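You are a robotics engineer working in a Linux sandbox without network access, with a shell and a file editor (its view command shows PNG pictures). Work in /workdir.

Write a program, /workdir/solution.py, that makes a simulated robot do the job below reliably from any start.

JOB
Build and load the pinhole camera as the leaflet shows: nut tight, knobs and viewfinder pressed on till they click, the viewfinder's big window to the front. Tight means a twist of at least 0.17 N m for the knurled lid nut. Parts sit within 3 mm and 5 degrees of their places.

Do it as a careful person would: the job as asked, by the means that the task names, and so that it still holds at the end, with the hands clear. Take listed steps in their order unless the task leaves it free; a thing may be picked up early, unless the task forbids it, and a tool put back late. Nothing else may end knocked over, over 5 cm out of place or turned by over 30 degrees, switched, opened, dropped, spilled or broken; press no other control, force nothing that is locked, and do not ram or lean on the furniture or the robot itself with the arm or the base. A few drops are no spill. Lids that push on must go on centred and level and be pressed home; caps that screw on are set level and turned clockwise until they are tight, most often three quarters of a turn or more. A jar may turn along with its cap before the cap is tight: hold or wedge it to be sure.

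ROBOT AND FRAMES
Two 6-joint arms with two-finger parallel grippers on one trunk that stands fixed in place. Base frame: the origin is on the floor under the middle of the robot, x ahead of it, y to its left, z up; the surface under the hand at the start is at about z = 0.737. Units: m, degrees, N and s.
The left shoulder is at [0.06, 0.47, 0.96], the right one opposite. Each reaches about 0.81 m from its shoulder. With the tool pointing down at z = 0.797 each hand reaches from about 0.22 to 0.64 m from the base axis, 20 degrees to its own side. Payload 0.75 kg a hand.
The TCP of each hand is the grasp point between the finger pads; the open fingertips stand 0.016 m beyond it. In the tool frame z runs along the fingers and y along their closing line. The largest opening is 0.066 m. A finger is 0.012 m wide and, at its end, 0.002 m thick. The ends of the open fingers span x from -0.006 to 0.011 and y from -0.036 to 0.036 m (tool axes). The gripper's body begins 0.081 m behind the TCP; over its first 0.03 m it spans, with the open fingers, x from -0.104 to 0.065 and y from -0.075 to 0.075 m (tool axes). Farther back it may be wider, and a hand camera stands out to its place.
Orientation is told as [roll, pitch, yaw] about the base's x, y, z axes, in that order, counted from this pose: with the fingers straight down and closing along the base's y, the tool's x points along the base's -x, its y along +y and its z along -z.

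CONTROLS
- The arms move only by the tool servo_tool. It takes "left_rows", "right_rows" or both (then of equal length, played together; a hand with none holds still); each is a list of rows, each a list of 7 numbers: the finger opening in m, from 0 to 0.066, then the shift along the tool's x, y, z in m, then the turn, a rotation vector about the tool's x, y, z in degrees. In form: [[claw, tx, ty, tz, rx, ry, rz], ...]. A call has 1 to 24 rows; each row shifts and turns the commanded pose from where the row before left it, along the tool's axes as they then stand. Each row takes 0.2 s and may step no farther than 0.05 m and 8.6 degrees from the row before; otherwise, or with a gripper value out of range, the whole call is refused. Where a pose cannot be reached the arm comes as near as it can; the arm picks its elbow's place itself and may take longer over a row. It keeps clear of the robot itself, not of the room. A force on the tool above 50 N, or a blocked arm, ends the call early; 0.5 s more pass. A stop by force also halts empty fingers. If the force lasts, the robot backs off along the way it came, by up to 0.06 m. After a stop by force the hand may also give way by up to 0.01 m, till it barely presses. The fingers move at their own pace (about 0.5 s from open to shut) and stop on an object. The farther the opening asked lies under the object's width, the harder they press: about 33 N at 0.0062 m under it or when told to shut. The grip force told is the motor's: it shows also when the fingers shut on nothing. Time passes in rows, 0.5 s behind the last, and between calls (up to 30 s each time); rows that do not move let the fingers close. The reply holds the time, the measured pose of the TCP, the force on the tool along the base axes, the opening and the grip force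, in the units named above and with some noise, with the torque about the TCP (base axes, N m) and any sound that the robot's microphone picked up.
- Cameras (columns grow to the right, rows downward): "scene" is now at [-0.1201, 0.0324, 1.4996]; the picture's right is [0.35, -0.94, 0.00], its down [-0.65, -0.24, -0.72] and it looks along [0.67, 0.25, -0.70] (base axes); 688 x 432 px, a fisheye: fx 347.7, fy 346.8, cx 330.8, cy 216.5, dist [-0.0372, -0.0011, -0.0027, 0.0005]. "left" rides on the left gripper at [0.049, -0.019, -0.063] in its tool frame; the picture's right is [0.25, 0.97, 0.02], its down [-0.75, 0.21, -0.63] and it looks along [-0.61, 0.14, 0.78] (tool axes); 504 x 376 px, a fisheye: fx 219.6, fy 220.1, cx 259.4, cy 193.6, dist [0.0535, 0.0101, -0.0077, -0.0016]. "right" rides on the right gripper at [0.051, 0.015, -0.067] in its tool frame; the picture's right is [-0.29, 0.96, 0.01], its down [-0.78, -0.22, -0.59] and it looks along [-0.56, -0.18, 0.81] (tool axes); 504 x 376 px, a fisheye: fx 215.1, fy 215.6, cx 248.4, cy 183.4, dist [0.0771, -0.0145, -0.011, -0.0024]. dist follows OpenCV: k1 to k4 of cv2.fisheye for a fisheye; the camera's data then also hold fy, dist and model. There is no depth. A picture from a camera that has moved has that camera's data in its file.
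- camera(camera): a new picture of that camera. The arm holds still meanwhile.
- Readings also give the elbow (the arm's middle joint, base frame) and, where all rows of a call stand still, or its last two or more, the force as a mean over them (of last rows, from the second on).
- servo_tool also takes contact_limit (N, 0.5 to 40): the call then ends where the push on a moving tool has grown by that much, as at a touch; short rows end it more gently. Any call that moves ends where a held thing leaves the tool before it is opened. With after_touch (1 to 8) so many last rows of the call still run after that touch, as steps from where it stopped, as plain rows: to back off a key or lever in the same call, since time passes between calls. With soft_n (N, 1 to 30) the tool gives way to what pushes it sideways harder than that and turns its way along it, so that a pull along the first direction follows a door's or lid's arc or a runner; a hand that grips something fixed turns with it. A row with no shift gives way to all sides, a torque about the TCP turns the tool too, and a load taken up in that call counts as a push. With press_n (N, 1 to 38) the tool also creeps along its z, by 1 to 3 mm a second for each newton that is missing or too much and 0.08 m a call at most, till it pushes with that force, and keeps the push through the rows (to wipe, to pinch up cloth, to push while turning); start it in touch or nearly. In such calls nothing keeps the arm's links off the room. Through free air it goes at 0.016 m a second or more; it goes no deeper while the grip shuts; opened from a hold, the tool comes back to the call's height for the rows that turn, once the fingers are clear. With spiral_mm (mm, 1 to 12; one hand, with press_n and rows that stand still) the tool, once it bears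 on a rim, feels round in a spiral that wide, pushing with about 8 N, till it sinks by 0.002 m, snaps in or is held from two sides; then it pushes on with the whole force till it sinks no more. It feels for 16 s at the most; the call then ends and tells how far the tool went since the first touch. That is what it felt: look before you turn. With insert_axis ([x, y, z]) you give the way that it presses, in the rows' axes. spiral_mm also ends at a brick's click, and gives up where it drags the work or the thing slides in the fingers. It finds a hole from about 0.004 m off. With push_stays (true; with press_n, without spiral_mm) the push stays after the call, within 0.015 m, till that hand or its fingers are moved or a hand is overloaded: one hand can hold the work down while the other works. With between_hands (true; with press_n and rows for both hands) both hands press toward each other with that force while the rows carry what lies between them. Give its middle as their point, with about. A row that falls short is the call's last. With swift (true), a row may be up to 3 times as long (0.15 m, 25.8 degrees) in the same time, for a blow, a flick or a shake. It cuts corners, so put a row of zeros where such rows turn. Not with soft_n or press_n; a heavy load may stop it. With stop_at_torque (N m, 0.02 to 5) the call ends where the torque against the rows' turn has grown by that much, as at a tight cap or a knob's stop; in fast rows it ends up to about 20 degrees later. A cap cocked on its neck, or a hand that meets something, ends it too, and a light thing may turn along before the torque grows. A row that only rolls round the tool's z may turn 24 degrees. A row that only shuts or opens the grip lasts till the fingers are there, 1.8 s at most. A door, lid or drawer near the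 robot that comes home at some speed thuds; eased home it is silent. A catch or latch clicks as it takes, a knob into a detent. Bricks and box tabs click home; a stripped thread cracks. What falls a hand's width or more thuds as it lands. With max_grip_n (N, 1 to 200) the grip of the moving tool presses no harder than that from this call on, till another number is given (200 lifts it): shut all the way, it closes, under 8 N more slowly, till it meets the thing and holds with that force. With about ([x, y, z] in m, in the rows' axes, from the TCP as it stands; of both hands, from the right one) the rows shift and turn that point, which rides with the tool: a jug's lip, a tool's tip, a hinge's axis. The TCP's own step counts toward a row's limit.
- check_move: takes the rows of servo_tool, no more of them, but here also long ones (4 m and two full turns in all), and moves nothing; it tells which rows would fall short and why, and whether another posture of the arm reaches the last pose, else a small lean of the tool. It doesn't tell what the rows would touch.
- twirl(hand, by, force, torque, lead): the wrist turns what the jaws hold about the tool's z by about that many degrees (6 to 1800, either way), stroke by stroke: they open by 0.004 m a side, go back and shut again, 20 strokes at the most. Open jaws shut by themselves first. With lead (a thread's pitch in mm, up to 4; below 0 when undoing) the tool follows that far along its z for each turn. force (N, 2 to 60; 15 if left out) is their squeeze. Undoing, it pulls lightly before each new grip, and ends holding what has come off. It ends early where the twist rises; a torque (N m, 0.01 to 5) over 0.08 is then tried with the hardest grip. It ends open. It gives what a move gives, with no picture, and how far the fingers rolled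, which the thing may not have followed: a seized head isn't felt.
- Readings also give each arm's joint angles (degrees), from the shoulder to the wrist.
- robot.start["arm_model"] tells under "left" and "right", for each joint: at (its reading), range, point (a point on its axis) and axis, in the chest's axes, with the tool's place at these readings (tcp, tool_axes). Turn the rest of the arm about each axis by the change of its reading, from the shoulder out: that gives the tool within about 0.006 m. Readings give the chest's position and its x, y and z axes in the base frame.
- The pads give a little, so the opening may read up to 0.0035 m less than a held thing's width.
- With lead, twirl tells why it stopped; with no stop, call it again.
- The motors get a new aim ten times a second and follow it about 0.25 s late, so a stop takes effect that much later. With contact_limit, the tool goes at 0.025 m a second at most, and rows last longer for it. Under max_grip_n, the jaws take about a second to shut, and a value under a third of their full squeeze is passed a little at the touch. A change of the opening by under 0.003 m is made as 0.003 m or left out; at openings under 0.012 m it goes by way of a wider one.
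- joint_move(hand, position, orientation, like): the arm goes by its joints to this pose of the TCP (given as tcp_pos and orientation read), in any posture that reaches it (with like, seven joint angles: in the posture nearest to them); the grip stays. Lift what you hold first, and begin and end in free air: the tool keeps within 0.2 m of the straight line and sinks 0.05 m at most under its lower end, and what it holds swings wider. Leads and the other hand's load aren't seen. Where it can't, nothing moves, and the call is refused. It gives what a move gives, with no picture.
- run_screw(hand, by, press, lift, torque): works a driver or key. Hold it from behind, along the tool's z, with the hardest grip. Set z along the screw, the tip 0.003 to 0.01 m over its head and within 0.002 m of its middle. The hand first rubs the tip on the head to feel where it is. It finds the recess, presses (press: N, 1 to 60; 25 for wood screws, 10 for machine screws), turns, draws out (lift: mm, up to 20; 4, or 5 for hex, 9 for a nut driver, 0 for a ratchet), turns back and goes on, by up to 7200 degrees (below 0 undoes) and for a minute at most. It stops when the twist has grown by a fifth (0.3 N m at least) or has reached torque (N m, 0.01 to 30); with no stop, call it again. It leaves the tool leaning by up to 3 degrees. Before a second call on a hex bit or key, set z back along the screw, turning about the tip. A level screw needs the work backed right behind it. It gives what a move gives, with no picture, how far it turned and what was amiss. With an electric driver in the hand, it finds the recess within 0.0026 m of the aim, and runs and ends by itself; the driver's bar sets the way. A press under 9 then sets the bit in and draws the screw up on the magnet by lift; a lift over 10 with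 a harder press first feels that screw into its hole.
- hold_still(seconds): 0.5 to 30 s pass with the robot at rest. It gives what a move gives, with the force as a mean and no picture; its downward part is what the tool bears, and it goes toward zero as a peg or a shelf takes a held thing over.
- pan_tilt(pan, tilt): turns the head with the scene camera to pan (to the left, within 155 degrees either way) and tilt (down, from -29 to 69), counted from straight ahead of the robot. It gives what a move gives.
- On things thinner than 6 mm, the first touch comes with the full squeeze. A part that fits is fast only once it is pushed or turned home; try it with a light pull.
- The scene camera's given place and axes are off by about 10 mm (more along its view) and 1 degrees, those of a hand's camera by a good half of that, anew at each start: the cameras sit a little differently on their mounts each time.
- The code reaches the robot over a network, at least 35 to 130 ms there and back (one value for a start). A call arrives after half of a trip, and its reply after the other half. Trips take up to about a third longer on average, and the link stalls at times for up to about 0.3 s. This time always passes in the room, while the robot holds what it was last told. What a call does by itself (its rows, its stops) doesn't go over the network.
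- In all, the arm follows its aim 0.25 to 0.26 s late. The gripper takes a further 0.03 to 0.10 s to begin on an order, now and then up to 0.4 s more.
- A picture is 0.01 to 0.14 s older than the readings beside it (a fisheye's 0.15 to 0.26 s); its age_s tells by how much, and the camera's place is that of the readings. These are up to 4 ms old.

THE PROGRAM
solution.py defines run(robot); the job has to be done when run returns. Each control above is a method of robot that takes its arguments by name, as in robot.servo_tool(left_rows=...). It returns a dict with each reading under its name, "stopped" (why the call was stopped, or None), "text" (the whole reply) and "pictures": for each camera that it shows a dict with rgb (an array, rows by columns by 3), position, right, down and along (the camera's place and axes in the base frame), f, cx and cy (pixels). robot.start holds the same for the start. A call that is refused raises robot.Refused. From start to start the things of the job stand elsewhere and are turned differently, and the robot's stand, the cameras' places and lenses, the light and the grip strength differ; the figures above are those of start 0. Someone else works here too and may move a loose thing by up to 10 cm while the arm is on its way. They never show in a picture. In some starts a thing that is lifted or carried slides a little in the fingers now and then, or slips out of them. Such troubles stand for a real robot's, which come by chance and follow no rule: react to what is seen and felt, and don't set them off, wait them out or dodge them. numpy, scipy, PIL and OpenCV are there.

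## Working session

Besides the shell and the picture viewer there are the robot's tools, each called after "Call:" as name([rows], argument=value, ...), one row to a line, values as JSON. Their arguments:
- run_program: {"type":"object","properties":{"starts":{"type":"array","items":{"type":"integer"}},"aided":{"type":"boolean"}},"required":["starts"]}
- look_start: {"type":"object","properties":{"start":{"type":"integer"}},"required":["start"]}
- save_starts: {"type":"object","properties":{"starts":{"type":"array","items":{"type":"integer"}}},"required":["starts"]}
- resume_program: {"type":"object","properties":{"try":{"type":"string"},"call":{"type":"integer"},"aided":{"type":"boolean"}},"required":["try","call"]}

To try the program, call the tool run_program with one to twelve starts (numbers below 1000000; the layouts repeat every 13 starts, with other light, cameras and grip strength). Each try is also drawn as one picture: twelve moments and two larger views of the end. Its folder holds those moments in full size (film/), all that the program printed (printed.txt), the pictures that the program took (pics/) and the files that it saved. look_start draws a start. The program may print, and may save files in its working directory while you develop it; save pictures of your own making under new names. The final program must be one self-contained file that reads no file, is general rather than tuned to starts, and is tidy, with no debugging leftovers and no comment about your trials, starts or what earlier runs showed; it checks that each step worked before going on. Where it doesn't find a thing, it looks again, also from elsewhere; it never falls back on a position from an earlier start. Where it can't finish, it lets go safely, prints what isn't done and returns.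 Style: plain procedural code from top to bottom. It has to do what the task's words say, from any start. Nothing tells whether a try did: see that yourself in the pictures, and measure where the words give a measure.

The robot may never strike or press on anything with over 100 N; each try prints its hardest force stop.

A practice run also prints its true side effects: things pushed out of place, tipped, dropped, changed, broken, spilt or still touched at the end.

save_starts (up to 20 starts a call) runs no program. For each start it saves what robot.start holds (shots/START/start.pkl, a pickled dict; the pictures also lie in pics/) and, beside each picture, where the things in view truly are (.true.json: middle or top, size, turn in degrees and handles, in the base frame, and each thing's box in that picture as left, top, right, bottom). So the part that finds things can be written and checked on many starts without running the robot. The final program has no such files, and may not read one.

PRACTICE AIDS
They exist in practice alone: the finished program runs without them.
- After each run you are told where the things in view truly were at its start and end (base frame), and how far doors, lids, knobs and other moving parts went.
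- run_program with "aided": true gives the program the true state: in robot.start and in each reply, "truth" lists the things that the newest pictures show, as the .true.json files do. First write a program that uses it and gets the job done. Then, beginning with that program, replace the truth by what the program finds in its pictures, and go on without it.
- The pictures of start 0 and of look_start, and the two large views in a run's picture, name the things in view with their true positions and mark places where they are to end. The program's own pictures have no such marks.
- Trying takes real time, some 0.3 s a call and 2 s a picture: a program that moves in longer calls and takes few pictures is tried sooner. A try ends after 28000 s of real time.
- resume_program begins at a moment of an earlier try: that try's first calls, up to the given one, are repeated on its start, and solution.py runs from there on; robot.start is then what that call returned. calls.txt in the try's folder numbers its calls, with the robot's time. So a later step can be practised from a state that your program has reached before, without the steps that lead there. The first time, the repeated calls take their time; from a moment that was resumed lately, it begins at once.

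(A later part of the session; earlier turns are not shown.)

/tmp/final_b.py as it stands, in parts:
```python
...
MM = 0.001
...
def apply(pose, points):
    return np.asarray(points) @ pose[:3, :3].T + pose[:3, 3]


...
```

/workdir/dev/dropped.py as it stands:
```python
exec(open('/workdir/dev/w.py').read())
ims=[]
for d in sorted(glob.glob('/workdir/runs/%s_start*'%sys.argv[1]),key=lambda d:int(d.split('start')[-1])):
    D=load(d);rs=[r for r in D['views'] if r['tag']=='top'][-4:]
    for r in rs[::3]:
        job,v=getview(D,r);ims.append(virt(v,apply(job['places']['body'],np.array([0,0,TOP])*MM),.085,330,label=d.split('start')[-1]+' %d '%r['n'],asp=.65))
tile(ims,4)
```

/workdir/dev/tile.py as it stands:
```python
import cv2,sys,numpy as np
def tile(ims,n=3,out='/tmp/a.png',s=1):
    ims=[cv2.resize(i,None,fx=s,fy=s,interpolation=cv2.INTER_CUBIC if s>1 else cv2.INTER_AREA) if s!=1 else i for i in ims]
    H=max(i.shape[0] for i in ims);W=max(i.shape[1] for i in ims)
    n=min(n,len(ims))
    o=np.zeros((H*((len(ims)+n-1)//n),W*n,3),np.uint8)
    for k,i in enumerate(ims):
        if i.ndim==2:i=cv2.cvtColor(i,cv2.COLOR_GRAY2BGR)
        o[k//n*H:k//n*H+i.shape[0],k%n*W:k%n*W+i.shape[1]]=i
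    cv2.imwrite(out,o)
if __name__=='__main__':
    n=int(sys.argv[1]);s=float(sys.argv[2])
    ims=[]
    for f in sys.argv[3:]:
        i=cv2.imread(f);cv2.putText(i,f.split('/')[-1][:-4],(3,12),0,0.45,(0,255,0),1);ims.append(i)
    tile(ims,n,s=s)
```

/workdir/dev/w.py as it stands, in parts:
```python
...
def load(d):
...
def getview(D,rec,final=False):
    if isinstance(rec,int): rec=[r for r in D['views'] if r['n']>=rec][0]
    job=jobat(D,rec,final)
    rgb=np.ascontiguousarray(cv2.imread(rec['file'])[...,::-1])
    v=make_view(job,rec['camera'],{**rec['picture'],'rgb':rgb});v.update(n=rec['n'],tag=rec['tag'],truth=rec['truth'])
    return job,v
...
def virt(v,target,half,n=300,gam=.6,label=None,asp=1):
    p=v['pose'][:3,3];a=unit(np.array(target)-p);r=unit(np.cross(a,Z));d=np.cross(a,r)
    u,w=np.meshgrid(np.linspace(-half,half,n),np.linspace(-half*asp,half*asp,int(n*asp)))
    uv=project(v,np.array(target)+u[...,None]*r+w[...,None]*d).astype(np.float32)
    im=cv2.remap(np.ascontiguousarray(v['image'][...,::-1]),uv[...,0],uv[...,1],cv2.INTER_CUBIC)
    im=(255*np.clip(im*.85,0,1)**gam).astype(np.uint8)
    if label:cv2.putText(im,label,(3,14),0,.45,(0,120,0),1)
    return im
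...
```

Call:
run_program(starts=[0,1,2,3,6,8,9,10], aided=true)

```text
start 0: the program ran to its end; ended at 1384 s after 574 calls; force stops 0; side effects: none; picture: runs/045_start0/film.png
truly, at the start (base frame, m): pinhole camera body middle [0.385, 0.053, 0.786], turned 62.0 degrees; film roll middle [0.633, 0.232, 0.77], turned 52.0 degrees; empty spool middle [0.454, 0.02, 0.77], turned 8.0 degrees; frame mask middle [0.57, 0.324, 0.775], turned 119.0 degrees; pinhole plate middle [0.53, 0.303, 0.775], turned -61.0 degrees; shutter slide middle [0.485, 0.278, 0.778], turned -63.0 degrees; camera lid middle [0.697, -0.274, 0.745], turned -51.0 degrees; knurled lid nut middle [0.667, -0.105, 0.743], turned 87.0 degrees; winding knob middle [0.644, -0.127, 0.752], turned -47.0 degrees; winding knob middle [0.521, -0.343, 0.752], turned -71.0 degrees; viewfinder middle [0.562, 0.194, 0.748], turned -72.0 degrees; slide holder middle [0.529, 0.302, 0.746], turned -61.0 degrees; knob holder middle [0.569, -0.25, 0.747], turned 91.0 degrees
truly, at the end (base frame, m): pinhole camera body middle [0.328, 0.0, 0.786], turned -75.0 degrees; film roll middle [0.633, 0.232, 0.77], turned 52.0 degrees; empty spool middle [0.454, 0.02, 0.77], turned 8.0 degrees; frame mask middle [0.342, 0.04, 0.778], turned -72.0 degrees; pinhole plate middle [0.53, 0.303, 0.775], turned -61.0 degrees; shutter slide middle [0.485, 0.278, 0.778], turned -63.0 degrees; camera lid middle [0.697, -0.274, 0.745], turned -51.0 degrees; winding knob middle [0.521, -0.343, 0.752], turned -71.0 degrees; viewfinder middle [0.562, 0.194, 0.748], turned -72.0 degrees; knob holder middle [0.569, -0.25, 0.747], turned 91.0 degrees; camera leaflet middle [0.886, 0.003, 0.861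], turned -82.0 degrees
Searching for the parts.
The left hand has lost the mask.
Searching for the mask.
The left hand has lost the mask.
Searching for the mask.
The left hand has lost the mask.
Searching for the mask.
Searching for the mask.
Searching for the mask.
Searching for the mask.

start 1: the program ran to its end; ended at 1890 s after 715 calls; force stops 0; side effects: none; picture: runs/045_start1/film.png
truly, at the start (base frame, m): pinhole camera body middle [0.374, 0.069, 0.785], turned -111.0 degrees; film roll middle [0.61, 0.034, 0.771], turned -104.0 degrees; empty spool middle [0.424, -0.004, 0.771], turned 93.0 degrees; frame mask middle [0.632, 0.28, 0.776], turned 83.0 degrees; pinhole plate middle [0.586, 0.286, 0.776], turned -97.0 degrees; shutter slide middle [0.542, 0.292, 0.778], turned -98.0 degrees; camera lid middle [0.652, -0.403, 0.747], turned -11.0 degrees; winding knob middle [0.577, -0.236, 0.758], turned 46.0 degrees; winding knob middle [0.569, -0.28, 0.758], turned 76.0 degrees; viewfinder middle [0.578, 0.203, 0.75], turned -105.0 degrees; slide holder middle [0.588, 0.286, 0.748], turned -97.0 degrees; knob holder middle [0.573, -0.258, 0.749], turned -100.0 degrees
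truly, at the end (base frame, m): pinhole camera body middle [0.325, -0.003, 0.785], turned -75.0 degrees; film roll middle [0.61, 0.034, 0.771], turned -104.0 degrees; empty spool middle [0.424, -0.004, 0.771], turned 93.0 degrees; frame mask middle [0.35, -0.016, 0.781], turned 16.0 degrees; pinhole plate middle [0.589, 0.286, 0.776], turned -97.0 degrees; shutter slide middle [0.544, 0.291, 0.778], turned -98.0 degrees; camera lid middle [0.652, -0.403, 0.747], turned -11.0 degrees; knurled lid nut middle [0.498, -0.026, 0.746], turned 40.0 degrees; winding knob middle [0.577, -0.236, 0.758], turned 46.0 degrees; winding knob middle [0.569, -0.28, 0.758], turned 76.0 degrees; viewfinder middle [0.578, 0.203, 0.75], turned -105.0 degrees; knob holder middle [0.573, -0.258, 0.749], turned -100.0 degrees
Searching for the parts.
The left hand has lost the mask.
Searching for the mask.
The right hand has lost the mask.
Searching for the mask.
The right hand has lost the mask.
Searching for the mask.
Searching for the mask.
Searching for the mask.
Searching for the mask.

start 2: the program ran to its end; ended at 1966 s after 816 calls; force stops 0; side effects: none; picture: runs/045_start2/film.png
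truly, at the start (base frame, m): pinhole camera body middle [0.434, -0.195, 0.797], turned -56.0 degrees; film roll middle [0.557, 0.422, 0.782], turned -116.0 degrees; empty spool middle [0.488, 0.138, 0.782], turned 10.0 degrees; frame mask middle [0.472, 0.257, 0.787], turned 89.0 degrees; pinhole plate middle [0.424, 0.257, 0.787], turned -91.0 degrees; shutter slide middle [0.376, 0.258, 0.789], turned -91.0 degrees; camera lid middle [0.661, -0.184, 0.756], turned -74.0 degrees; knurled lid nut middle [0.581, -0.075, 0.755], turned -113.0 degrees; winding knob middle [0.402, -0.042, 0.764], turned 165.0 degrees; winding knob middle [0.563, -0.215, 0.768], turned -94.0 degrees; viewfinder middle [0.554, 0.18, 0.76], turned 40.0 degrees; knob holder middle [0.557, -0.192, 0.758], turned -75.0 degrees; slide holder middle [0.426, 0.257, 0.757], turned -91.0 degrees
truly, at the end (base frame, m): pinhole camera body middle [0.331, 0.002, 0.797], turned -74.0 degrees; film roll middle [0.557, 0.422, 0.782], turned -116.0 degrees; empty spool middle [0.488, 0.138, 0.782], turned 10.0 degrees; frame mask middle [0.344, 0.006, 0.789], turned -74.0 degrees; pinhole plate middle [0.257, 0.037, 0.75], turned -167.0 degrees; shutter slide middle [0.376, 0.258, 0.789], turned -91.0 degrees; camera lid middle [0.661, -0.184, 0.756], turned -74.0 degrees; knurled lid nut middle [0.581, -0.075, 0.755], turned -113.0 degrees; winding knob middle [0.336, -0.23, 0.764], turned 44.0 degrees; viewfinder middle [0.554, 0.18, 0.76], turned 40.0 degrees; slide holder middle [0.425, 0.258, 0.757], turned -91.0 degrees; knob holder middle [0.557, -0.192, 0.758], turned -75.0 degrees
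Searching for the parts.
The left hand has lost the mask.
Searching for the mask.
The right hand has lost the mask.
Searching for the mask.
The left hand has lost the mask.
Searching for the mask.
The left hand has lost the plate.
Searching for the plate.
Searching for the plate.
Searching for the plate.
Searching for the plate.

start 3: the program ran to its end; ended at 1681 s after 641 calls; force stops 0; side effects: none; picture: runs/045_start3/film.png
truly, at the start (base frame, m): pinhole camera body middle [0.583, 0.104, 0.795], turned 177.0 degrees; film roll middle [0.395, -0.006, 0.78], turned 176.0 degrees; empty spool middle [0.568, -0.056, 0.78], turned 156.0 degrees; frame mask middle [0.445, 0.289, 0.785], turned 93.0 degrees; pinhole plate middle [0.4, 0.286, 0.785], turned -87.0 degrees; shutter slide middle [0.354, 0.283, 0.787], turned -87.0 degrees; camera lid middle [0.381, -0.195, 0.756], turned -69.0 degrees; knurled lid nut middle [0.544, -0.017, 0.755], turned 89.0 degrees; winding knob middle [0.548, -0.222, 0.763], turned -127.0 degrees; winding knob middle [0.642, -0.202, 0.767], turned 179.0 degrees; viewfinder middle [0.523, 0.192, 0.76], turned -165.0 degrees; knob holder middle [0.627, -0.185, 0.758], turned -48.0 degrees; slide holder middle [0.401, 0.286, 0.757], turned -87.0 degrees
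truly, at the end (base frame, m): pinhole camera body middle [0.319, 0.0, 0.795], turned -72.0 degrees; film roll middle [0.3, -0.201, 0.78], turned 26.0 degrees; empty spool middle [0.568, -0.056, 0.78], turned 156.0 degrees; frame mask middle [0.338, -0.002, 0.787], turned -62.0 degrees; pinhole plate middle [0.4, 0.286, 0.785], turned -87.0 degrees; shutter slide middle [0.355, 0.283, 0.787], turned -87.0 degrees; camera lid middle [0.381, -0.195, 0.756], turned -69.0 degrees; knurled lid nut middle [0.544, -0.017, 0.755], turned 89.0 degrees; winding knob middle [0.548, -0.222, 0.763], turned -127.0 degrees; winding knob middle [0.642, -0.202, 0.767], turned 179.0 degrees; viewfinder middle [0.523, 0.192, 0.76], turned -165.0 degrees; knob holder middle [0.627, -0.185, 0.758], turned -48.0 degrees; slide holder middle [0.401, 0.286, 0.757], turned -87.0 degrees
Searching for the parts.
The left hand has lost the mask.
Searching for the mask.
Searching for the mask.
Searching for the mask.
The right hand has lost the mask.
Searching for the mask.
Searching for the mask.
Searching for the mask.
Searching for the mask.

start 6: the program ran to its end; ended at 1219 s after 450 calls; force stops 0; side effects: none; picture: runs/045_start6/film.png
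truly, at the start (base frame, m): pinhole camera body middle [0.499, 0.166, 0.788], turned 109.0 degrees; film roll middle [0.732, 0.355, 0.773], turned -72.0 degrees; empty spool middle [0.722, -0.263, 0.773], turned -102.0 degrees; frame mask middle [0.5, 0.384, 0.778], turned 120.0 degrees; pinhole plate middle [0.461, 0.361, 0.778], turned -60.0 degrees; shutter slide middle [0.417, 0.336, 0.78], turned -60.0 degrees; camera lid middle [0.632, 0.118, 0.748], turned 114.0 degrees; knurled lid nut middle [0.463, -0.053, 0.747], turned 46.0 degrees; winding knob middle [0.538, -0.191, 0.759], turned 62.0 degrees; winding knob middle [0.561, -0.232, 0.759], turned 1.0 degrees; viewfinder middle [0.624, 0.285, 0.752], turned 36.0 degrees; knob holder middle [0.549, -0.212, 0.75], turned -61.0 degrees; slide holder middle [0.46, 0.361, 0.749], turned -60.0 degrees
truly, at the end (base frame, m): pinhole camera body middle [0.33, 0.0, 0.788], turned -76.0 degrees; film roll middle [0.732, 0.355, 0.773], turned -72.0 degrees; empty spool middle [0.722, -0.263, 0.773], turned -102.0 degrees; frame mask middle [0.359, -0.029, 0.787], turned -166.0 degrees; pinhole plate middle [0.461, 0.362, 0.778], turned -60.0 degrees; shutter slide middle [0.417, 0.336, 0.78], turned -60.0 degrees; camera lid middle [0.632, 0.118, 0.748], turned 114.0 degrees; knurled lid nut middle [0.463, -0.053, 0.747], turned 46.0 degrees; winding knob middle [0.538, -0.191, 0.759], turned 62.0 degrees; winding knob middle [0.561, -0.232, 0.759], turned 1.0 degrees; viewfinder middle [0.624, 0.285, 0.752], turned 36.0 degrees; knob holder middle [0.549, -0.212, 0.75], turned -61.0 degrees; slide holder middle [0.459, 0.361, 0.749], turned -60.0 degrees
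Searching for the parts.
The left hand has lost the mask.
Searching for the mask.
Searching for the mask.
Searching for the mask.
Searching for the mask.

start 8: the program ran to its end; ended at 1502 s after 539 calls; force stops 0; side effects: none; picture: runs/045_start8/film.png
truly, at the start (base frame, m): pinhole camera body middle [0.595, 0.101, 0.776], turned -89.0 degrees; film roll middle [0.563, 0.274, 0.762], turned 139.0 degrees; empty spool middle [0.529, 0.353, 0.762], turned -170.0 degrees; frame mask middle [0.474, 0.384, 0.767], turned 82.0 degrees; pinhole plate middle [0.429, 0.39, 0.767], turned -98.0 degrees; shutter slide middle [0.385, 0.396, 0.769], turned -98.0 degrees; camera lid middle [0.556, -0.261, 0.738], turned -21.0 degrees; knurled lid nut middle [0.455, 0.027, 0.737], turned -101.0 degrees; winding knob middle [0.595, -0.115, 0.745], turned 1.0 degrees; winding knob middle [0.401, -0.204, 0.749], turned -11.0 degrees; viewfinder middle [0.657, 0.237, 0.741], turned 150.0 degrees; knob holder middle [0.41, -0.184, 0.74], turned -114.0 degrees; slide holder middle [0.43, 0.39, 0.739], turned -98.0 degrees
truly, at the end (base frame, m): pinhole camera body middle [0.327, -0.003, 0.776], turned -75.0 degrees; film roll middle [0.563, 0.274, 0.762], turned 139.0 degrees; empty spool middle [0.529, 0.353, 0.762], turned -170.0 degrees; frame mask middle [0.348, -0.001, 0.769], turned -74.0 degrees; pinhole plate middle [0.43, 0.39, 0.767], turned -98.0 degrees; shutter slide middle [0.385, 0.396, 0.769], turned -98.0 degrees; camera lid middle [0.556, -0.261, 0.738], turned -21.0 degrees; knurled lid nut middle [0.455, 0.027, 0.737], turned -101.0 degrees; winding knob middle [0.595, -0.115, 0.745], turned 1.0 degrees;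 winding knob middle [0.401, -0.204, 0.749], turned -11.0 degrees; viewfinder middle [0.657, 0.237, 0.741], turned 150.0 degrees; knob holder middle [0.41, -0.184, 0.74], turned -114.0 degrees; slide holder middle [0.431, 0.39, 0.739], turned -98.0 degrees
Searching for the parts.
The left hand has lost the mask.
Searching for the mask.
The right hand has lost the mask.
Searching for the mask.
Searching for the mask.
Searching for the mask.
Searching for the mask.

start 9: the program ran to its end; ended at 4509 s after 1901 calls; force stops 3, the hardest at 50 N; side effects: none; picture: runs/045_start9/film.png
truly, at the start (base frame, m): pinhole camera body middle [0.577, 0.067, 0.792], turned -20.0 degrees; film roll middle [0.645, 0.188, 0.777], turned -105.0 degrees; empty spool middle [0.568, -0.254, 0.777], turned -175.0 degrees; frame mask middle [0.614, 0.342, 0.782], turned 91.0 degrees; pinhole plate middle [0.572, 0.341, 0.782], turned -89.0 degrees; shutter slide middle [0.526, 0.341, 0.784], turned -89.0 degrees; camera lid middle [0.679, -0.237, 0.754], turned 113.0 degrees; knurled lid nut middle [0.528, -0.158, 0.753], turned -16.0 degrees; winding knob middle [0.448, -0.196, 0.765], turned 169.0 degrees; winding knob middle [0.436, -0.237, 0.765], turned 30.0 degrees; viewfinder middle [0.454, 0.042, 0.758], turned 73.0 degrees; knob holder middle [0.442, -0.217, 0.756], turned -107.0 degrees
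truly, at the end (base frame, m): pinhole camera body middle [0.327, 0.001, 0.792], turned -73.0 degrees; shutter slide middle [0.3, -0.007, 0.8], turned -73.0 degrees; camera lid middle [0.331, 0.002, 0.824], turned -73.0 degrees; knurled lid nut middle [0.328, 0.001, 0.833], turned -123.0 degrees; winding knob middle [0.321, 0.056, 0.825], turned 57.0 degrees; winding knob middle [0.352, -0.048, 0.825], turned 152.0 degrees; viewfinder middle [0.323, 0.029, 0.835], turned -74.0 degrees
Searching for the parts.
The left hand has lost the mask.
Searching for the mask.
The left hand has lost the plate.
Searching for the plate.
The left hand has lost the shutter.
Searching for the shutter.
The right hand has lost the lid.
Searching for the lid.
The right hand has lost the nut.
Searching for the nut.
The right hand has lost the knob.
Searching for the knob.
Searching for the knob.
Searching for the body.
The right hand has lost the second knob.
Searching for the second knob.
Searching for the second knob.
The left hand has lost the finder.
Searching for the finder.
The camera is built and loaded.

start 10: the program ran to its end; ended at 1583 s after 589 calls; force stops 0; side effects: none; picture: runs/045_start10/film.png
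truly, at the start (base frame, m): pinhole camera body middle [0.541, 0.093, 0.796], turned 27.0 degrees; film roll middle [0.434, -0.296, 0.781], turned -48.0 degrees; empty spool middle [0.408, 0.137, 0.781], turned 92.0 degrees; frame mask middle [0.514, 0.291, 0.786], turned 64.0 degrees; pinhole plate middle [0.473, 0.312, 0.786], turned -116.0 degrees; shutter slide middle [0.432, 0.332, 0.788], turned -116.0 degrees; camera lid middle [0.656, -0.265, 0.757], turned 52.0 degrees; knurled lid nut middle [0.461, -0.06, 0.756], turned 67.0 degrees; winding knob middle [0.474, -0.158, 0.768], turned 180.0 degrees; winding knob middle [0.454, -0.198, 0.768], turned -121.0 degrees; knob holder middle [0.464, -0.178, 0.759], turned -117.0 degrees; slide holder middle [0.474, 0.311, 0.758], turned -116.0 degrees
truly, at the end (base frame, m): pinhole camera body middle [0.322, 0.003, 0.796], turned -75.0 degrees; film roll middle [0.434, -0.296, 0.781], turned -48.0 degrees; empty spool middle [0.408, 0.137, 0.781], turned 92.0 degrees; frame mask middle [0.345, 0.012, 0.788], turned 106.0 degrees; pinhole plate middle [0.473, 0.312, 0.786], turned -116.0 degrees; shutter slide middle [0.432, 0.332, 0.788], turned -116.0 degrees; camera lid middle [0.656, -0.265, 0.757], turned 52.0 degrees; knurled lid nut middle [0.461, -0.06, 0.756], turned 67.0 degrees; winding knob middle [0.474, -0.158, 0.768], turned 180.0 degrees; winding knob middle [0.454, -0.198, 0.768], turned -121.0 degrees; viewfinder middle [0.644, 0.144, 0.76], turned 119.0 degrees; knob holder middle [0.464, -0.178, 0.759], turned -117.0 degrees; slide holder middle [0.474, 0.311, 0.758], turned -116.0 degrees
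Searching for the parts.
The left hand has lost the mask.
Searching for the mask.
The left hand has lost the mask.
Searching for the mask.
Searching for the mask.
Searching for the mask.
Searching for the mask.
```

```bash
cd /workdir && python3 dev/dropped.py 045 | cut -c1-260; for s in 0 1 2 3 6 8 10; do echo == $s; grep -E "DROPPED|on body" runs/045_start$s/printed.txt | cut -c1-110 | tail -2; done
```

```text
== 0
== 1
== 2
== 3
== 6
== 8
== 10
```

```bash
cd /workdir && cat > /tmp/u5.py <<'EOF'
exec(open('/workdir/dev/w.py').read())
ims=[]
for s in (0,1,3,6,8,10):
    run='045_%d'%s;D=load(run);rs=[r for r in D['views'] if r['tag']=='top'][-4:]
    for r in rs:
        job,v=getview(D,r);ims.append(virt(v,apply(job['places']['body'],np.array([0,8,72])*MM),.075,340,.55,'%s %d'%(run,r['n']),.6))
tile(ims,4)
EOF
python3 /tmp/u5.py
```

```text
(no output)
```

View /tmp/a.png

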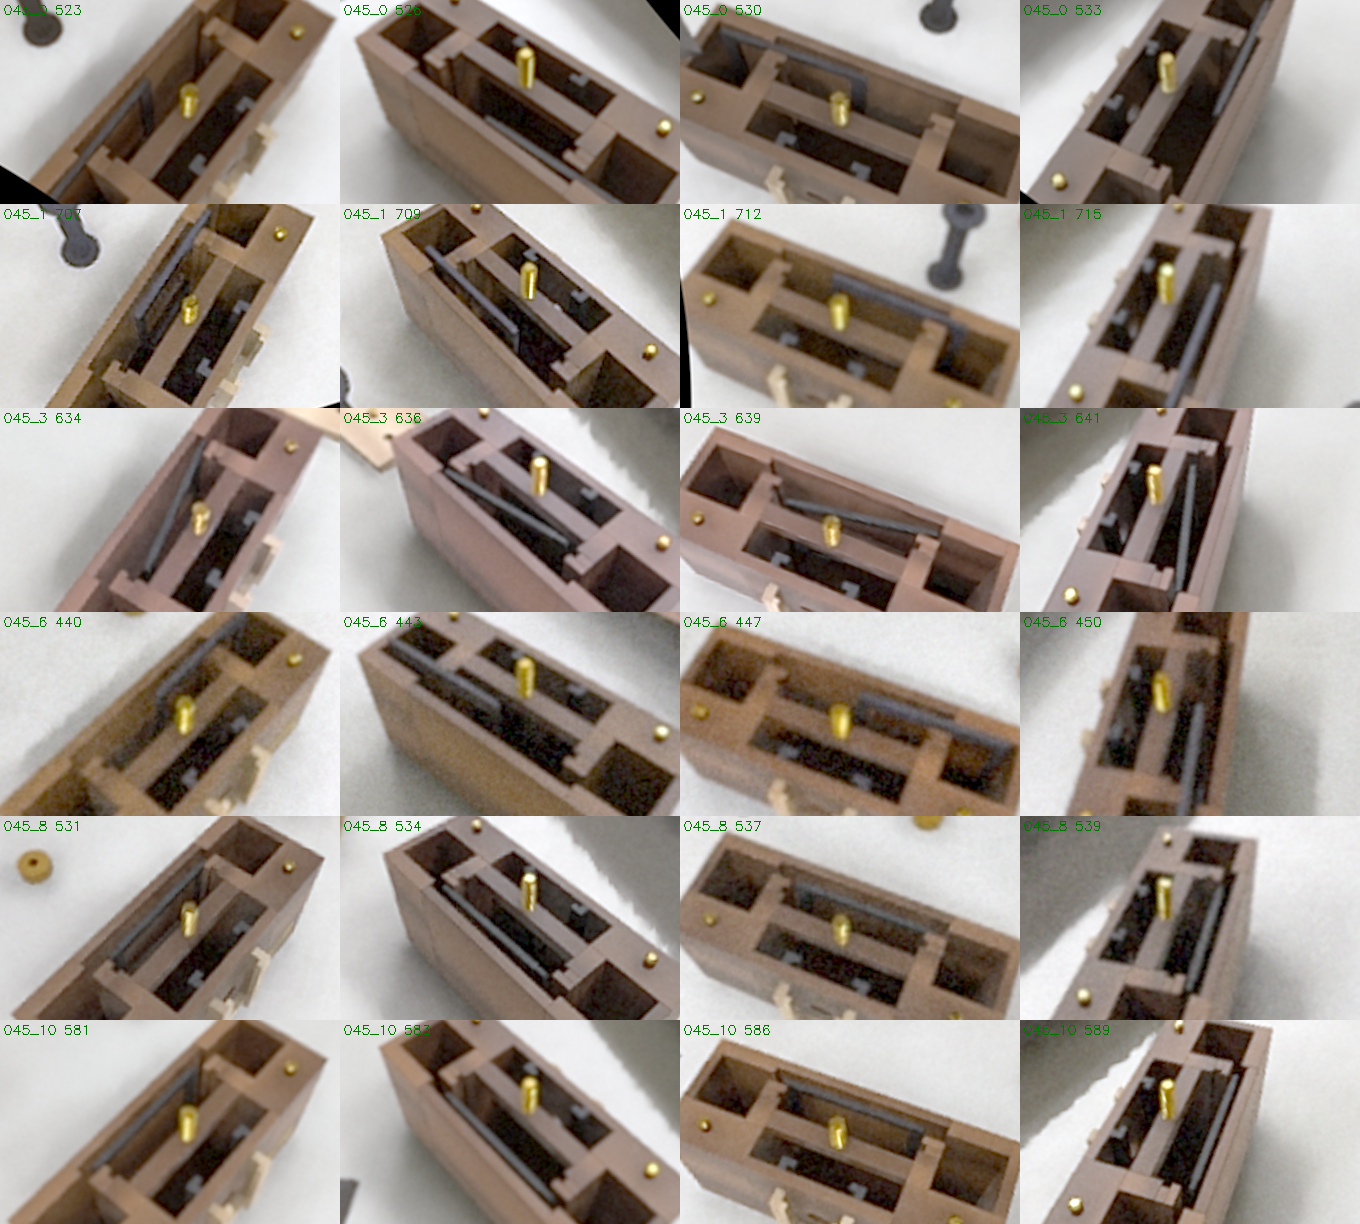

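```bash
cd /workdir && cat n; ./n 045_2 560 820 | cut -c1-170 | tail -60
```

```text
#!/usr/bin/env python3
# ./n 019_5 [from [to [exclude-regex]]]
import sys,glob,re
d=sorted(glob.glob('/workdir/runs/'+sys.argv[1].replace('_','_start')))[-1]
A=sys.argv[2:]+[None]*3
def f(m):
    return '['+' '.join(('%.1f'%float(x)).replace('-0.0','0').replace('.0','') if re.match(r'^-?[\d.]+(e-?\d+)?$',x) else x for x in m.group(1).replace(',',' ').split())+']'
for l in open(d+'/notes.txt').read().split('\n'):
    k=l.split(' ')[0]
    if not k.isdigit() or "'taken'" in l or re.search(r"{'stops so far': '[^']*'}",l) or not int(A[0] or 0)<=int(k)<=int(A[1] or 1e9) or (A[2] and re.search(A[2],l)): continue
    print(re.sub(' +',' ',re.sub(r'\[([^\[\]]*)\]',f,l)))
if not A[1]: print(open(d+'/printed.txt').read(),end='')
623 place body 0.838 696 [0.6 -0.6 0.1] [-0.3 0.2 -0.4]
623 bring body ['plate'] [-1.5 0.5 -0.1 0.3 -0.2 0.4]
623 forget plate None
644 place slide holder 0.792 286 [0.1 0 0] [-0.5 -0.2 -0.1]
644 holder moved [-0.8 0.2 0.3 -0.6 -0.3 0.2]
644 nests slide holder ['plate'] [0 0]
649 spot [258 35 753.7] 53.4 2 ('plate', 0.87, 777, -0.0)
649 survey [] ['WRONG shutter 3 mm 179 deg']
649 lies [('plate', [0.3 0 0.8], 90)]
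649 fetch plate None
649 make room plate body 50.7 True
649 move to [410 0] -75 58 ('right', 0.2, 7)
655 place body 0.851 1247 [-0.5 -0.1 0.1] [0.5 -0.1 0.1]
659 down -0.576 [-0.2 0.3]
661 closed body 5.3 6.36 [-0.6 -0.1 -0.5]
661 drag [0 0 0] 0.542
664 held body 0.76 448 [-0.6 0 0] [0.2 -0.6 0.1]
677 place body 0.825 743 [0.7 0.1 -0.2] [0.2 0 0.2]
677 bring body ['plate'] [-81.5 -0.3 0.2 -0.2 0 -0.2]
677 move to [330 0] -75 58 ('left', 0.42, 15)
683 place body 0.843 1222 [-0.2 0.4 -1] [-0.5 0.3 -0.3]
687 down -0.946 [0.8 -0.1]
689 closed body 5.1 6.36 [0.9 -0.3 0.8]
689 drag [-2.3 19.9 0] 0.586
692 held body 0.744 447 [-1.1 0.5 0.2] [0 -1 0.5]
706 place body 0.837 695 [0.1 -0.3 -0.1] [-0.3 0.2 -0.1]
706 bring body ['plate'] [0.8 1.1 0.1 0.3 -0.2 0.1]
706 forget plate None
728 place slide holder 0.823 286 [0.1 0.2 -0.2] [-0.1 0 0.2]
728 holder moved [0.3 -0.1 0 -0.1 0 0]
728 nests slide holder ['plate'] [0 0]
733 spot [258 35 753.7] 51.7 2 ('plate', 0.88, 748, -0.0)
733 survey [] ['WRONG shutter 3 mm 178 deg']
733 lies [('plate', [0.3 0 0.8], 90)]
733 fetch plate None
733 make room plate body 47.9 True
733 move to [410 0] -75 58 ('right', 0.2, 7)
739 place body 0.851 1274 [-0.4 -0.2 0.2] [0.5 0 0.2]
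743 down -0.493 [-0.3 1.1]
745 closed body 5.3 6.36 [-0.9 0.2 -0.7]
745 drag [0 0 0] 0.539
748 held body 0.761 440 [-0.2 0.1 0] [0.1 -0.1 0]
760 place body 0.809 750 [1.2 0.1 -0.1] [0.2 -0.1 0.3]
760 bring body ['plate'] [-82.8 -0.6 0.1 -0.2 0.1 -0.3]
760 move to [330 0] -75 58 ('left', 0.42, 15)
767 place body 0.843 1235 [-0.2 0.5 -1.1] [-0.5 0.3 -0.2]
771 down 0.142 [-0.2 0]
773 closed body 5.1 6.36 [1.8 -0.2 0.8]
773 drag [-2.4 19.9 0] 0.587
776 held body 0.746 443 [-0.9 0.4 0] [0 -0.8 0.1]
790 place body 0.817 692 [0.2 -0.4 -0.3] [-0.3 0.2 0]
790 bring body ['plate'] [-0.8 -0.1 0.3 0.3 -0.2 0]
790 forget plate None
811 place slide holder 0.79 267 [-0.1 -0.2 0.3] [-0.1 0.1 -0.2]
811 holder moved [-0.5 -0.6 0.7 -0.1 0.2 -0.2]
811 nests slide holder ['plate'] [0 0]
816 spot [258 35 753.7] 52.6 2 ('plate', 0.87, 772, -0.0)
816 survey [] ['WRONG shutter 3 mm 178 deg']
816 lies [('plate', [0.3 0 0.8], 90)]
816 cpu 249
```

```bash
cd /workdir && ./n 045_9 | grep -nE "INJECTED|DROPPED|STOP|stop|on body|FITTED|forget" | cut -c1-190 | tail -50
```

```text
57:160 INJECTED mask [0.7 0.1 59]
71:243 on body 4 None
72:243 DROPPED mask TRUE off [0.5 0.3 -0.8] yaw -180 tilt 0
75:243 FITTED mask TRUE off [0.5 0.3 -0.8] yaw -180 tilt 0
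84:263 INJECTED plate [-1.6 5.4 56.7]
115:366 FITTED plate TRUE off [-0.5 -0.6 -0.8] yaw 0 tilt 180
127:389 INJECTED shutter [-15.4 0.5 33.7]
175:528 FITTED shutter TRUE off [0.7 -0.1 -0.2] yaw 0 tilt 0
199:596 FITTED film TRUE off [0.9 0.4 -0.8] yaw -11 tilt 0
217:658 FITTED spool TRUE off [0.8 -1.6 -0.8] yaw -74 tilt 0
228:699 INJECTED lid [7.9 30.3 30.8]
239:777 on body 4 ('lid', 0.9, 2934, -0.8)
241:777 DROPPED lid TRUE off [-0.6 5.6 14.1] yaw 2 tilt 34
259:840 FITTED lid TRUE off [-0.9 0.5 0.1] yaw 0 tilt 0
265:863 INJECTED nut [2.5 24.1 58.1]
276:941 on body 4 ('nut', 0.79, 113, 1.0)
277:941 DROPPED nut TRUE off [-17.2 11.4 1.4] yaw -63 tilt 10
294:994 FITTED nut TRUE off [0.5 0.5 2.4] yaw -50 tilt 0
303:1013 INJECTED knob [3.2 0.1 21.5]
317:1089 on body 4 ('knob', 0.61, 161, -1.0)
318:1089 DROPPED knob TRUE off [0 0.8 1.6] yaw -123 tilt 0
358:1215 REPLY servo_tool {'stopped in row 3 (right hand)': 'the force on the tool passed its limit at 50 N (the readings are from after the stop); the commanded pose is now the measured one
369:1232 REPLY servo_tool {'stopped in row 3 (right hand)': 'the force on the tool passed its limit at 50 N (the readings are from after the stop); the commanded pose is now the measured one
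380:1250 REPLY servo_tool {'stopped in row 2 (right hand)': 'the force on the tool passed its limit at 50 N (the readings are from after the stop); the commanded pose is now the measured one
385:1260 forget knob None
402:1323 forget body None
404:1323 forget body None
439:1427 FITTED knob TRUE off [0.6 -0.5 0.6] yaw 130 tilt 0
448:1447 INJECTED second knob [2.6 -1.9 41.7]
462:1530 on body 4 ('second knob', 0.65, 193, -0.0)
463:1530 DROPPED second knob TRUE off [-7.6 -17.7 11.6] yaw 152 tilt 92
479:1565 forget second knob None
492:1646 on body 4 ('second knob', 0.79, 140, -0.0)
493:1646 DROPPED second knob TRUE off [-30.2 -6 11.6] yaw -21 tilt 91
525:1740 FITTED second knob TRUE off [-0.2 1 0.6] yaw -134 tilt 0
533:1766 INJECTED finder [22.7 6.8 30.3]
544:1844 on body 4 ('finder', 0.79, 284, 1.0)
545:1844 DROPPED finder TRUE off [-0.8 26.2 -0.5] yaw -1 tilt 0
567:1900 FITTED finder TRUE off [0.1 0.5 -0.5] yaw -1 tilt 0
```

```bash
cd /workdir && ./n 045_9 1089 1430 "rub|hover|place |bring|nests|holder" | cut -c1-150; sed -n '/^def press_on/,/^def .*nut/p' src/k_fasten.py | head -60; sed -n '/^def rake/,/^def move_body/p' src/i_handle.py; grep -n "^PLATFORM" src/*.py; grep -n "def in_work_area" -A6 src/*.py
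```

```text
1089 on body 4 ('knob', 0.61, 161, -1.0)
1089 DROPPED knob TRUE off [0 0.8 1.6] yaw -123 tilt 0
1089 survey [] ['WRONG knob 18 mm 0 deg']
1089 lies [('knob', [0.3 0.1 0.8], 0), ('second knob', [0.4 -0.2 0.8], 0)]
1089 fetch knob ('left', 0.1, 0)
1101 down 0.624 [-0.6 -0.4]
1103 closed knob 19.8 21.3 [0.1 -0.8 0.6]
1105 seat knob left False 0
1112 meeting 0.594 [1.5 0.6 0.7 1.3 -1.6 -4.2] [35.3 41.4 92.5 128.5 82.3 38.8] [33.2 22.8 90.1 79.7 54.5 -12.3]
1114 reach [-0.1 0.6 0 0 -0.3 -0.1]
1115 reach [0 0.1 -0.2 -0.1 -0.2 0.2]
1117 closed knob 19.8 21.3 [0.1 0.1 0.9]
1119 seat knob right True 0
1132 sight 3 0.487 [1.1 -0.1 -1.1 1.7 2.7 0]
1156 sight 3 0.629 [-0.4 -0.5 0.1 0.8 -2.3 0]
1156 entered [-2.3 4.1 18.4 -1.4 0.1 -0.2] 14.5
1167 sight 3 0.49 [-1.3 -0.7 -0.5 2.6 -2.3 0]
1185 sight 3 0.833 [1.4 0.9 0.4 -2.2 3.2 0]
1185 entered [0.6 0.3 7.6 3.1 -0.3 0.3] 14.5
1189 press 3 [-10 -22.5 4.7] [-52.4 3.4 80.8]
1190 press 6 [3.3 7.4 15.1] [-52.2 3.5 80.8]
1191 press 9 [-10.1 -22 14.2] [-52.3 3.6 80.8]
1192 press 12 [-2.3 -5.5 21.6] [-52 3.6 80.8]
1193 press 15 [10 21.7 30.2] [-52.1 3.9 80.9]
1206 press 3 [-6.1 -12.1 3] [-51.4 4.3 87.6]
1207 press 6 [1 2.5 10.7] [-51.8 4.8 87.3]
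1208 press 9 [1.3 2.2 11.1] [-48.7 4.2 76.7]
1209 press 12 [-3.5 -7.8 11.7] [-48.8 3.7 76.6]
1210 press 15 [-6.7 -14.9 14.5] [-48.7 3.6 76.5]
1211 press 18 [-5.5 -13.1 18.8] [-48.4 4.4 76.9]
1212 press 21 [9.1 16.9 30.9] [-47.9 4.6 77]
1213 press 24 [8.9 18.1 34.3] [-47.7 4.6 77]
1214 press 27 [4.8 8.1 38] [-47.8 4.8 77]
1215 REPLY servo_tool {'stopped in row 3 (right hand)': 'the force on the tool passed its limit at 50 N (the readings are from after the stop); the co
1216 press 30 [6.3 15.1 3.1] [-49 4.4 76.8]
1223 press 3 [7 14.1 3] [-49.8 1.4 76.5]
1224 press 6 [4.9 10 4.9] [-50.4 0.8 76.6]
1225 press 9 [-8.3 -19.2 6] [-50.4 0.9 76.7]
1226 press 12 [5.7 10.9 16.6] [-50.2 0.9 76.5]
1227 press 15 [1.5 2 18.1] [-50.2 1.1 76.6]
1228 press 18 [4.9 9.4 22.8] [-50 1 76.7]
1229 press 21 [8 15.7 30.2] [-49.9 1.1 76.7]
1230 press 24 [11 22.5 35.4] [-49.8 0.9 76.6]
1231 press 27 [7.2 13.3 38] [-49.7 1 76.7]
1232 REPLY servo_tool {'stopped in row 3 (right hand)': 'the force on the tool passed its limit at 50 N (the readings are from after the stop); the co
1233 press 30 [5.5 13.5 2.8] [-50.7 0.8 76.7]
1241 press 3 [4.3 8.2 2.1] [-51.6 1.8 77.3]
1242 press 6 [8.5 17.2 10] [-51.2 0.9 76.5]
1243 press 9 [2.1 4.5 9.9] [-51.1 1 76.6]
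1244 press 12 [0 -0.2 13.8] [-51.1 1.2 76.7]
1245 press 15 [-6.1 -12.1 15.9] [-51 1.2 76.7]
1246 press 18 [-7.3 -15.3 19.3] [-50.9 1.3 76.7]
1247 press 21 [6.7 13.8 29.5] [-50.6 1.1 77]
1248 press 24 [12.1 24.9 36.9] [-50.5 1.2 77]
1249 press 27 [1.6 2.2 34.6] [-50.5 1.3 77.1]
1250 REPLY servo_tool {'stopped in row 2 (right hand)': 'the force on the tool passed its limit at 50 N (the readings are from after the stop); the co
1251 press 30 [5.9 13.9 3.2] [-51.6 0.8 76.5]
1253 fetch knob ('left', 0.03, 1)
1260 forget knob None
1282 spot [264 86 756.6] 52 1 ('knob', 0.76, 339, -1.0)
1282 survey [] ['WRONG body 29 mm -3 deg' 'WRONG knob 86 mm 0 deg']
1282 lies [('knob', [0.3 0.1 0.8], 180), ('second knob', [0.4 -0.2 0.8], 0)]
1282 fetch knob ('left', 0.49, 8)
1293 down -0.606 [0 -0.1]
1295 closed knob 5.3 6.18 [-0.3 -0.7 -0.1]
1296 seat knob left False 0
1303 meeting 0.655 [-1.4 3.3 -0.4 -2.3 0.3 0.4] [36.4 50.1 87.5 137.1 94.7 34.9] [37.1 24 72.4 44 60 -68.5]
1305 reach [1.3 0 0.3 0.4 0 -0.2]
1307 reach [0.2 -0.1 1.3 0.1 -0.1 -0.1]
1309 closed knob 19.8 21.3 [-1.2 -0.2 0]
1311 seat knob right True 0
1323 forget body None
1323 sight: too few views
1323 forget body None
1346 spot [339 26 756.6] 121 1 ('body', 0.86, 7801, 1.0)
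1346 peg [[0], [0]]
1346 survey [] []
1346 lies [('knob', [0.3 -0.5 1.1], 12), ('second knob', [0.4 -0.2 0.8], 0)]
1346 move to [330 0] -75 58 ('left', 1.52, 0)
1355 down 0.237 [0.8 -0.8]
1357 closed body 54 54.1 [-0.8 0.8 0.1]
1357 drag [0 0 0] 0.492
1360 held body 0.757 450 [0.2 0.8 -0.2] [-0.6 0.2 0.1]
1372 seat knob right True 0
1382 sight 3 0.719 [1.9 0.9 -2.6 -0.4 0.2 0]
1414 sight 3 0.785 [0.4 -0.5 0.2 1.2 1.8 0]
1414 entered [0.2 0.9 9.5 0.7 0.9 -1.4] 14.5
1418 press 3 [8.2 16.4 12.8] [-52.3 4.4 79.6]
1419 press 6 [-2.2 -3.5 12.9] [-52.4 4.6 79.6]
1420 press 9 [7.1 15.2 21.1] [-52.3 4.6 79.5]
1421 press 12 [-9.1 -18.6 18.9] [-52.1 4.5 79.7]
1422 REPLY servo_tool {'heard': 'snap'}
1422 press 15 [11.2 22.5 30.4] [-51.8 4.8 78.7]
1427 FITTED knob TRUE off [0.6 -0.5 0.6] yaw 130 tilt 0
1427 fetch second knob ('right', 0.13, 2)
def press_on(job, hand, seat):
    """Press a knob or the viewfinder that has entered home, and let it go. Gives whether it clicked.

    It is pressed in the grip only as hard as the pads hold it without sliding."""
    name, tool = job[hand]["holds"], tool_for(job, hand, seat, 3 * MM)
    rub(job, hand, tool, job[hand]["held"][:3, 3], 0.4 * MM, 0, 5)
    press(job, hand, 27)
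    for opening in () if clicked(job) else (release_opening(job[hand]["held_width"]), 0):    # it settles, and is squared again
        set_claw(job, hand, opening)
        relax(job, hand)
    let_go(job, hand)
    if not clicked(job) and stays_over_body(job, hand) and name not in job["places"]:
        poke(job, hand, name, tool)
        if not clicked(job):
            job["places"][name] = job["places"]["body"] @ shift(2.5 * MM * Z) @ seat
    return clicked(job)
def rake(job, name):
    """Draw a part that no hand can pinch some way toward an arm. Gives whether one reached it."""
    for _, (hand, tool, stroke) in zip(range(3), rakings(job, name)):
        note("rake", name, hand, lean_of(tool) / DEG, stroke / MM)
        if make_way(job, hand) and travel(job, hand, angles_for(job, hand, shift(0.04 * Z) @ tool)):
            set_claw(job, hand, 0)
            if come_down(job, hand, tool) and sink(job, hand, MM - stroke[2]):
                glide(job, hand, shift(stroke) @ tool, 0.005, free=False, start=shift(stroke[2] * Z) @ tool)
            rise(job, hand, 0.04)
            set_claw(job, hand, OPEN)
            return True
    return False


def carrying_cost(job, hand, grasp, goal, bend):
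    """How awkward it is to take the body to a goal in some grasp; inf if the elbow would be bent by less than about an angle."""
    start, end = (angles_for(job, hand, pose @ grasp["pose"]) for pose in (job["places"]["body"], goal))
    strong = end is not None and min(start[2], end[2] + 6 * DEG) > bend
    return posture_cost(job, hand, goal @ grasp["pose"], 0.03) if strong else np.inf


def drag_body(job, hand):
    """Slide the held body by a free way to where its arm is strong enough, or as near to that as can be, and lift it there."""
    tool = tool_pose(job, hand)
    body, inward = tool @ job[hand]["held"], (SHOULDER[hand] - tool[:3, 3]) * (1, 1, 0)
    room, steps = min(0.012, clearance(job, arm_skin(job, hand, job[hand]["q"])) - MM), [0 * X]
    for side in range(-75, 76, 15):
        for step in np.arange(0.02, 0.25, 0.02)[:, None] * apply(turn(Z * side * DEG), unit(inward)):
            q = angles_for(job, hand, shift(step) @ tool)
            if q is None or crowded(job, "body", shift(step) @ body, room) or clearance(job, arm_skin(job, hand, q)) < room:
                break
            steps.append(step)
    best = min(steps, key=lambda step: max(length(inward - step), STRONG_REACH) + 0.2 * length(step))
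    note("  drag", best / MM, length(inward))
    glide(job, hand, shift(best + 0.01 * Z) @ tool, 0.008, start=shift(0.01 * Z) @ tool)
    rise(job, hand, 0.012 + (tool - tool_pose(job, hand))[2, 3], 0.004)


def move_body(job, goals):
src/f_space.py:22:PLATFORM = (0.2, 0.84)          # front and top of the plate that the arms stand on
src/e_look.py:16:def in_work_area(points):
src/e_look.py-17-    return np.all((points[..., :2] > WORK_AREA[0]) & (points[..., :2] < WORK_AREA[1]), -1)
src/e_look.py-18-
src/e_look.py-19-
src/e_look.py-20-def finger_depth(view, mount, width):
src/e_look.py-21-    """How far away a hand's fingers are at each pixel (inf beside them), for a camera at a pose in the tool's frame."""
src/e_look.py-22-    ways = rays({**view, "pose": mount}, pixel_grid(view["rgb"], 2) + 0.5).astype(np.float32)
```

```bash
cd /workdir && sed -n '/^def rakings/,/^def rake/p' src/i_handle.py; grep -n "^WORK_AREA\|^PAD\|^SHOULDER\|^STRONG_REACH" src/*.py; sed -n '/^def poke/,/^def press_on/p' src/k_fasten.py; sed -n '/^def plan_grasp/,/^def /p' src/*.py;  sed -n '/^def posture_cost/,/^def /p' src/*.py; sed -n 1,20p src/h_grasp.py; sed -n 36,75p src/h_grasp.py
```

```text
def rakings(job, name):
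    """Ways to draw a part toward an arm, with the shut fingers on it if it is flat, else behind it: hand, tool pose and stroke."""
    skin = part_skin(job, name, job["places"][name])
    middle, top = apply(job["places"][name], job["shapes"][name]["middle"]), np.percentile(skin[:, 2], 75)
    flat, room = np.ptp(skin[:, 2]) < 0.016, min(4 * MM, clearance(job, skin, (name,)) - MM)
    for lean, side in sorted(np.mgrid[0:53:7.5, -90:91:30].reshape(2, -1).T, key=length):
        for hand, spin in [(hand, spin) for hand in nearest_first(middle) for spin in (0, 180, 90, -90)]:
            bearing = heading(middle - SHOULDER[hand]) + side * DEG
            away = turn(Z * bearing)[:3, 0]
            over = shift(*middle[:2], top + (6 if flat else -8) * MM) @ tool_axes(bearing, lean * DEG, spin * DEG) @ shift(-PAD)
            tools = (shift(behind * away) @ over for behind in np.arange(0, 0.08, 0.005))
            tool = next((tool for tool in tools if hand_room(job, hand, tool, 0, None) > 2 * MM), None)
            path = [shift(-drawn * away) for drawn in (0, 0.03, 0.06, 0.09)]
            if tool is not None and apply(path[-1], middle)[0] > 0.3 and all(
                    posture_cost(job, hand, step @ tool, 0.04) < np.inf and hand_room(job, hand, step @ tool, 0, name) > MM
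                    and clearance(job, carried(step, skin), (name,)) > room for step in path):
                yield hand, tool, -0.09 * away - 0.014 * flat * Z


def rake(job, name):
src/d_arm.py:4:SHOULDER = {"left": np.array([0.06, 0.47, 0.96]), "right": np.array([0.06, -0.47, 0.96])}
src/e_look.py:9:WORK_AREA = np.array([(0.24, -0.62), (0.86, 0.62)])
src/h_grasp.py:3:PAD = np.array([3, 0, 15.4]) * MM                # the middle of the fingertips, in tool axes
src/i_handle.py:3:STRONG_REACH = 0.57             # from its shoulder, up to which an arm lifts the body with ease
def poke(job, hand, name, tool):
    """Press on the top of a part that stands in its seat, with shut fingers, till it clicks or as hard as any fit needs.

    A knob that doesn't click may stand on the rim of its reel's socket; rocking it works its foot in."""
    set_claw(job, hand, 0)
    for attempt in range(3):
        touch_top(job, hand, name, tool)
        if attempt and name in KNOBS:
            stir(job, hand, (1.5 + attempt) * MM)
        press(job, hand, 41)
        rise(job, hand, 0.03)
        if clicked(job):
            break
    set_claw(job, hand, OPEN)


def press_on(job, hand, seat):
def plan_grasp(job, name, then=lambda hand, grasp: 0.0):
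    """The best empty hand, grasp and opening for picking a part up, or None. then(hand, grasp) is the cost of what is to follow."""
    least, plan, pose = np.inf, None, job["places"][name]
    options = [(cost, hand, grasp) for hand in HANDS if not job[hand]["holds"] for cost, grasp in pick_options(job, hand, name, pose)]
    for cost, hand, grasp in sorted(options, key=lambda option: option[0]):
        if cost > least - 0.1:
            break
        crowding, opening = pick_opening(job, hand, name, pose, grasp)
        cost += crowding + (then(hand, grasp) if cost + crowding < least else 0)
        if cost < least:
            least, plan = cost, {**grasp, "hand": hand, "opening": opening, "cost": cost}
    return plan


def grasp_of(job, hand):
def posture_cost(job, hand, pose, rise, slack=0.0):
    """How awkward it is for an arm to work at a pose and up to a height over it (inf if it cannot)."""
    cost = 0.0
    for height in (0, rise):
        q = angles_for(job, hand, shift(height * Z) @ pose, slack)
        if q is None:
            return np.inf
        to_limit = np.minimum(q - LOWEST, HIGHEST - q) / (np.array([10, 10, 20, 30, 25, 20]) * DEG)
        cost = max(cost, 0.6 * np.clip(1 - to_limit, 0, 2).max() + 0.15 * abs(q[3]) + 0.03 * abs(q[5]))
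    return cost


def hand_room(job, hand, pose, width, name):
# ---------------------------------------------------------------- choosing how to hold a part

PAD = np.array([3, 0, 15.4]) * MM                # the middle of the fingertips, in tool axes
ALL_ROUND = [(np.cos(a), np.sin(a), 0) for a in np.arange(0, 180, 15) * DEG]
GRIPS = {       # pinched point (mm), closing lines, width (mm), how far the tips reach past it (mm; below 0: by touch), drawback
    "body": [((0, -2.5, 80), ALL_ROUND, 6, 6, 0), ((0, -2.5, 85), ALL_ROUND, 6, 6, 1)] + [((x, 0, 64), [Y], 56, 6, 1.5) for x in (-32, 32)],
    "film": [((0, 0, 59), ALL_ROUND, 25, 6, 0), ((0, 0, 25), ALL_ROUND, 23.5, 6, 1)],
    "spool": [((0, 0, 61), ALL_ROUND, 25, 6, 0), ((0, 0, 25), ALL_ROUND, 13, 6, 1)],
    "mask": [((x, 0, 61), [Y], 3, 4.5, 0.03 * abs(x)) for x in (-28, -14, 0, 14, 28)] + [((0, 0, z), [Z], 3.5, -2, 3.8) for z in (1.75, 62.25)]
    + [grip for x in (-31.7, 31.7) for grip in (((x, 0, 25), [Y], 3, 4.5, 2), ((x, 0, 25), [X], 6.6, -2, 3))],
    "plate": [((0, 0, 59), [Y], 1.6, 6, 0), ((0, 0, 25), [X], 30, -2.5, 3)] + [((x, 0, 25), [Y], 1.6, 5, 2) for x in (-10, 10)],
    "shutter": [((0, 0, 63), [Y], 4, 4.5, 0), ((0, 0, 62), [X], 26, 5, 0.5), ((0, 0, 32), [X], 26, -1, 2)]
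    + [(point, [Y], 4, 4.5, 2) for point in ((-8, 0, 28), (8, 0, 28), (0, 0, 5))],
    "lid": [((x, 0, 5), [Y], 56, 3, 0.01 * abs(x)) for x in (-60, -28, 28, 60)] + [((-29, 0, 11.5), ALL_ROUND, 6.6, 2, 2)]
    + [((0, y, 4), [Z], 8, 5, 2) for y in (-20, 20)],
    "nut": [((0, 0, 6), ALL_ROUND, 22, 3, 0), ((0, 0, 5.5), [Z], 11, 1, 2)],
    "knob": [((0, 0, 23), ALL_ROUND, 22, 4, 0), ((0, 0, 7), ALL_ROUND, 6.4, 4, 0.2)],
    "finder": [((0, 0, 13), [X], 18, 5, 0), ((0, 0, 13), [Y], 26, 5, 0.1), ((0, 0, 10.5), [Z], 21, 3, 1), ((0, 0, 4), [X], 18, 1, 2)],
}
GRIPS["second knob"] = GRIPS["knob"]

def all_grasps(job, name):
    """Every way to pinch a part: the tool's pose in the part's frame, the width pinched, and a drawback."""
    grasps = []
    for point, closings, width, past, drawback in GRIPS[name]:
        for closing in np.vstack([closings, np.negative(closings)]):
            first = Y if abs(closing[2]) > 0.5 else -Z
            start = frame(np.cross(closing, first), closing, first, np.array(point) * job["scale"] * MM)
            for askew in (0,) if len(closings) > 1 or past < 0 and width > 10 else (0, -5, 5, -10, 10):
                for angle in np.arange(0, 360, 7.5):
                    pose = start @ turn(Y * angle * DEG) @ turn(X * askew * DEG)
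                    pose = pose @ shift(past * MM * Z - PAD + 6 * MM * pose[2, 0] * X * (name == "lid"))   # flat: use the lower corner
                    grasps.append({"pose": pose, "pinch": start[:3, 3], "closing": closing, "width": width * job["scale"] * MM,
                                   "drawback": drawback + 0.12 * abs(askew), "by_touch": past < 0})
    return grasps


def posture_cost(job, hand, pose, rise, slack=0.0):
    """How awkward it is for an arm to work at a pose and up to a height over it (inf if it cannot)."""
    cost = 0.0
    for height in (0, rise):
        q = angles_for(job, hand, shift(height * Z) @ pose, slack)
        if q is None:
            return np.inf
        to_limit = np.minimum(q - LOWEST, HIGHEST - q) / (np.array([10, 10, 20, 30, 25, 20]) * DEG)
        cost = max(cost, 0.6 * np.clip(1 - to_limit, 0, 2).max() + 0.15 * abs(q[3]) + 0.03 * abs(q[5]))
    return cost


def hand_room(job, hand, pose, width, name):
    """The room that a hand at a pose leaves to all but one part; the wider parts of the hand count with a margin."""
    balls = hand_skin(job, hand, width)
    balls[:, 3] += np.clip(0.08 * (PAD[2] - balls[:, 2]), 0, 5 * MM)
    balls = carried(pose, balls)
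    return min(clearance(job, balls, (name,)), room_clearance(job, balls[balls[:, 3] > 2 * MM]))


def crowding_cost(room):
    return np.inf if room < 0 else max(0.0, 1 - room / (5 * MM))
```

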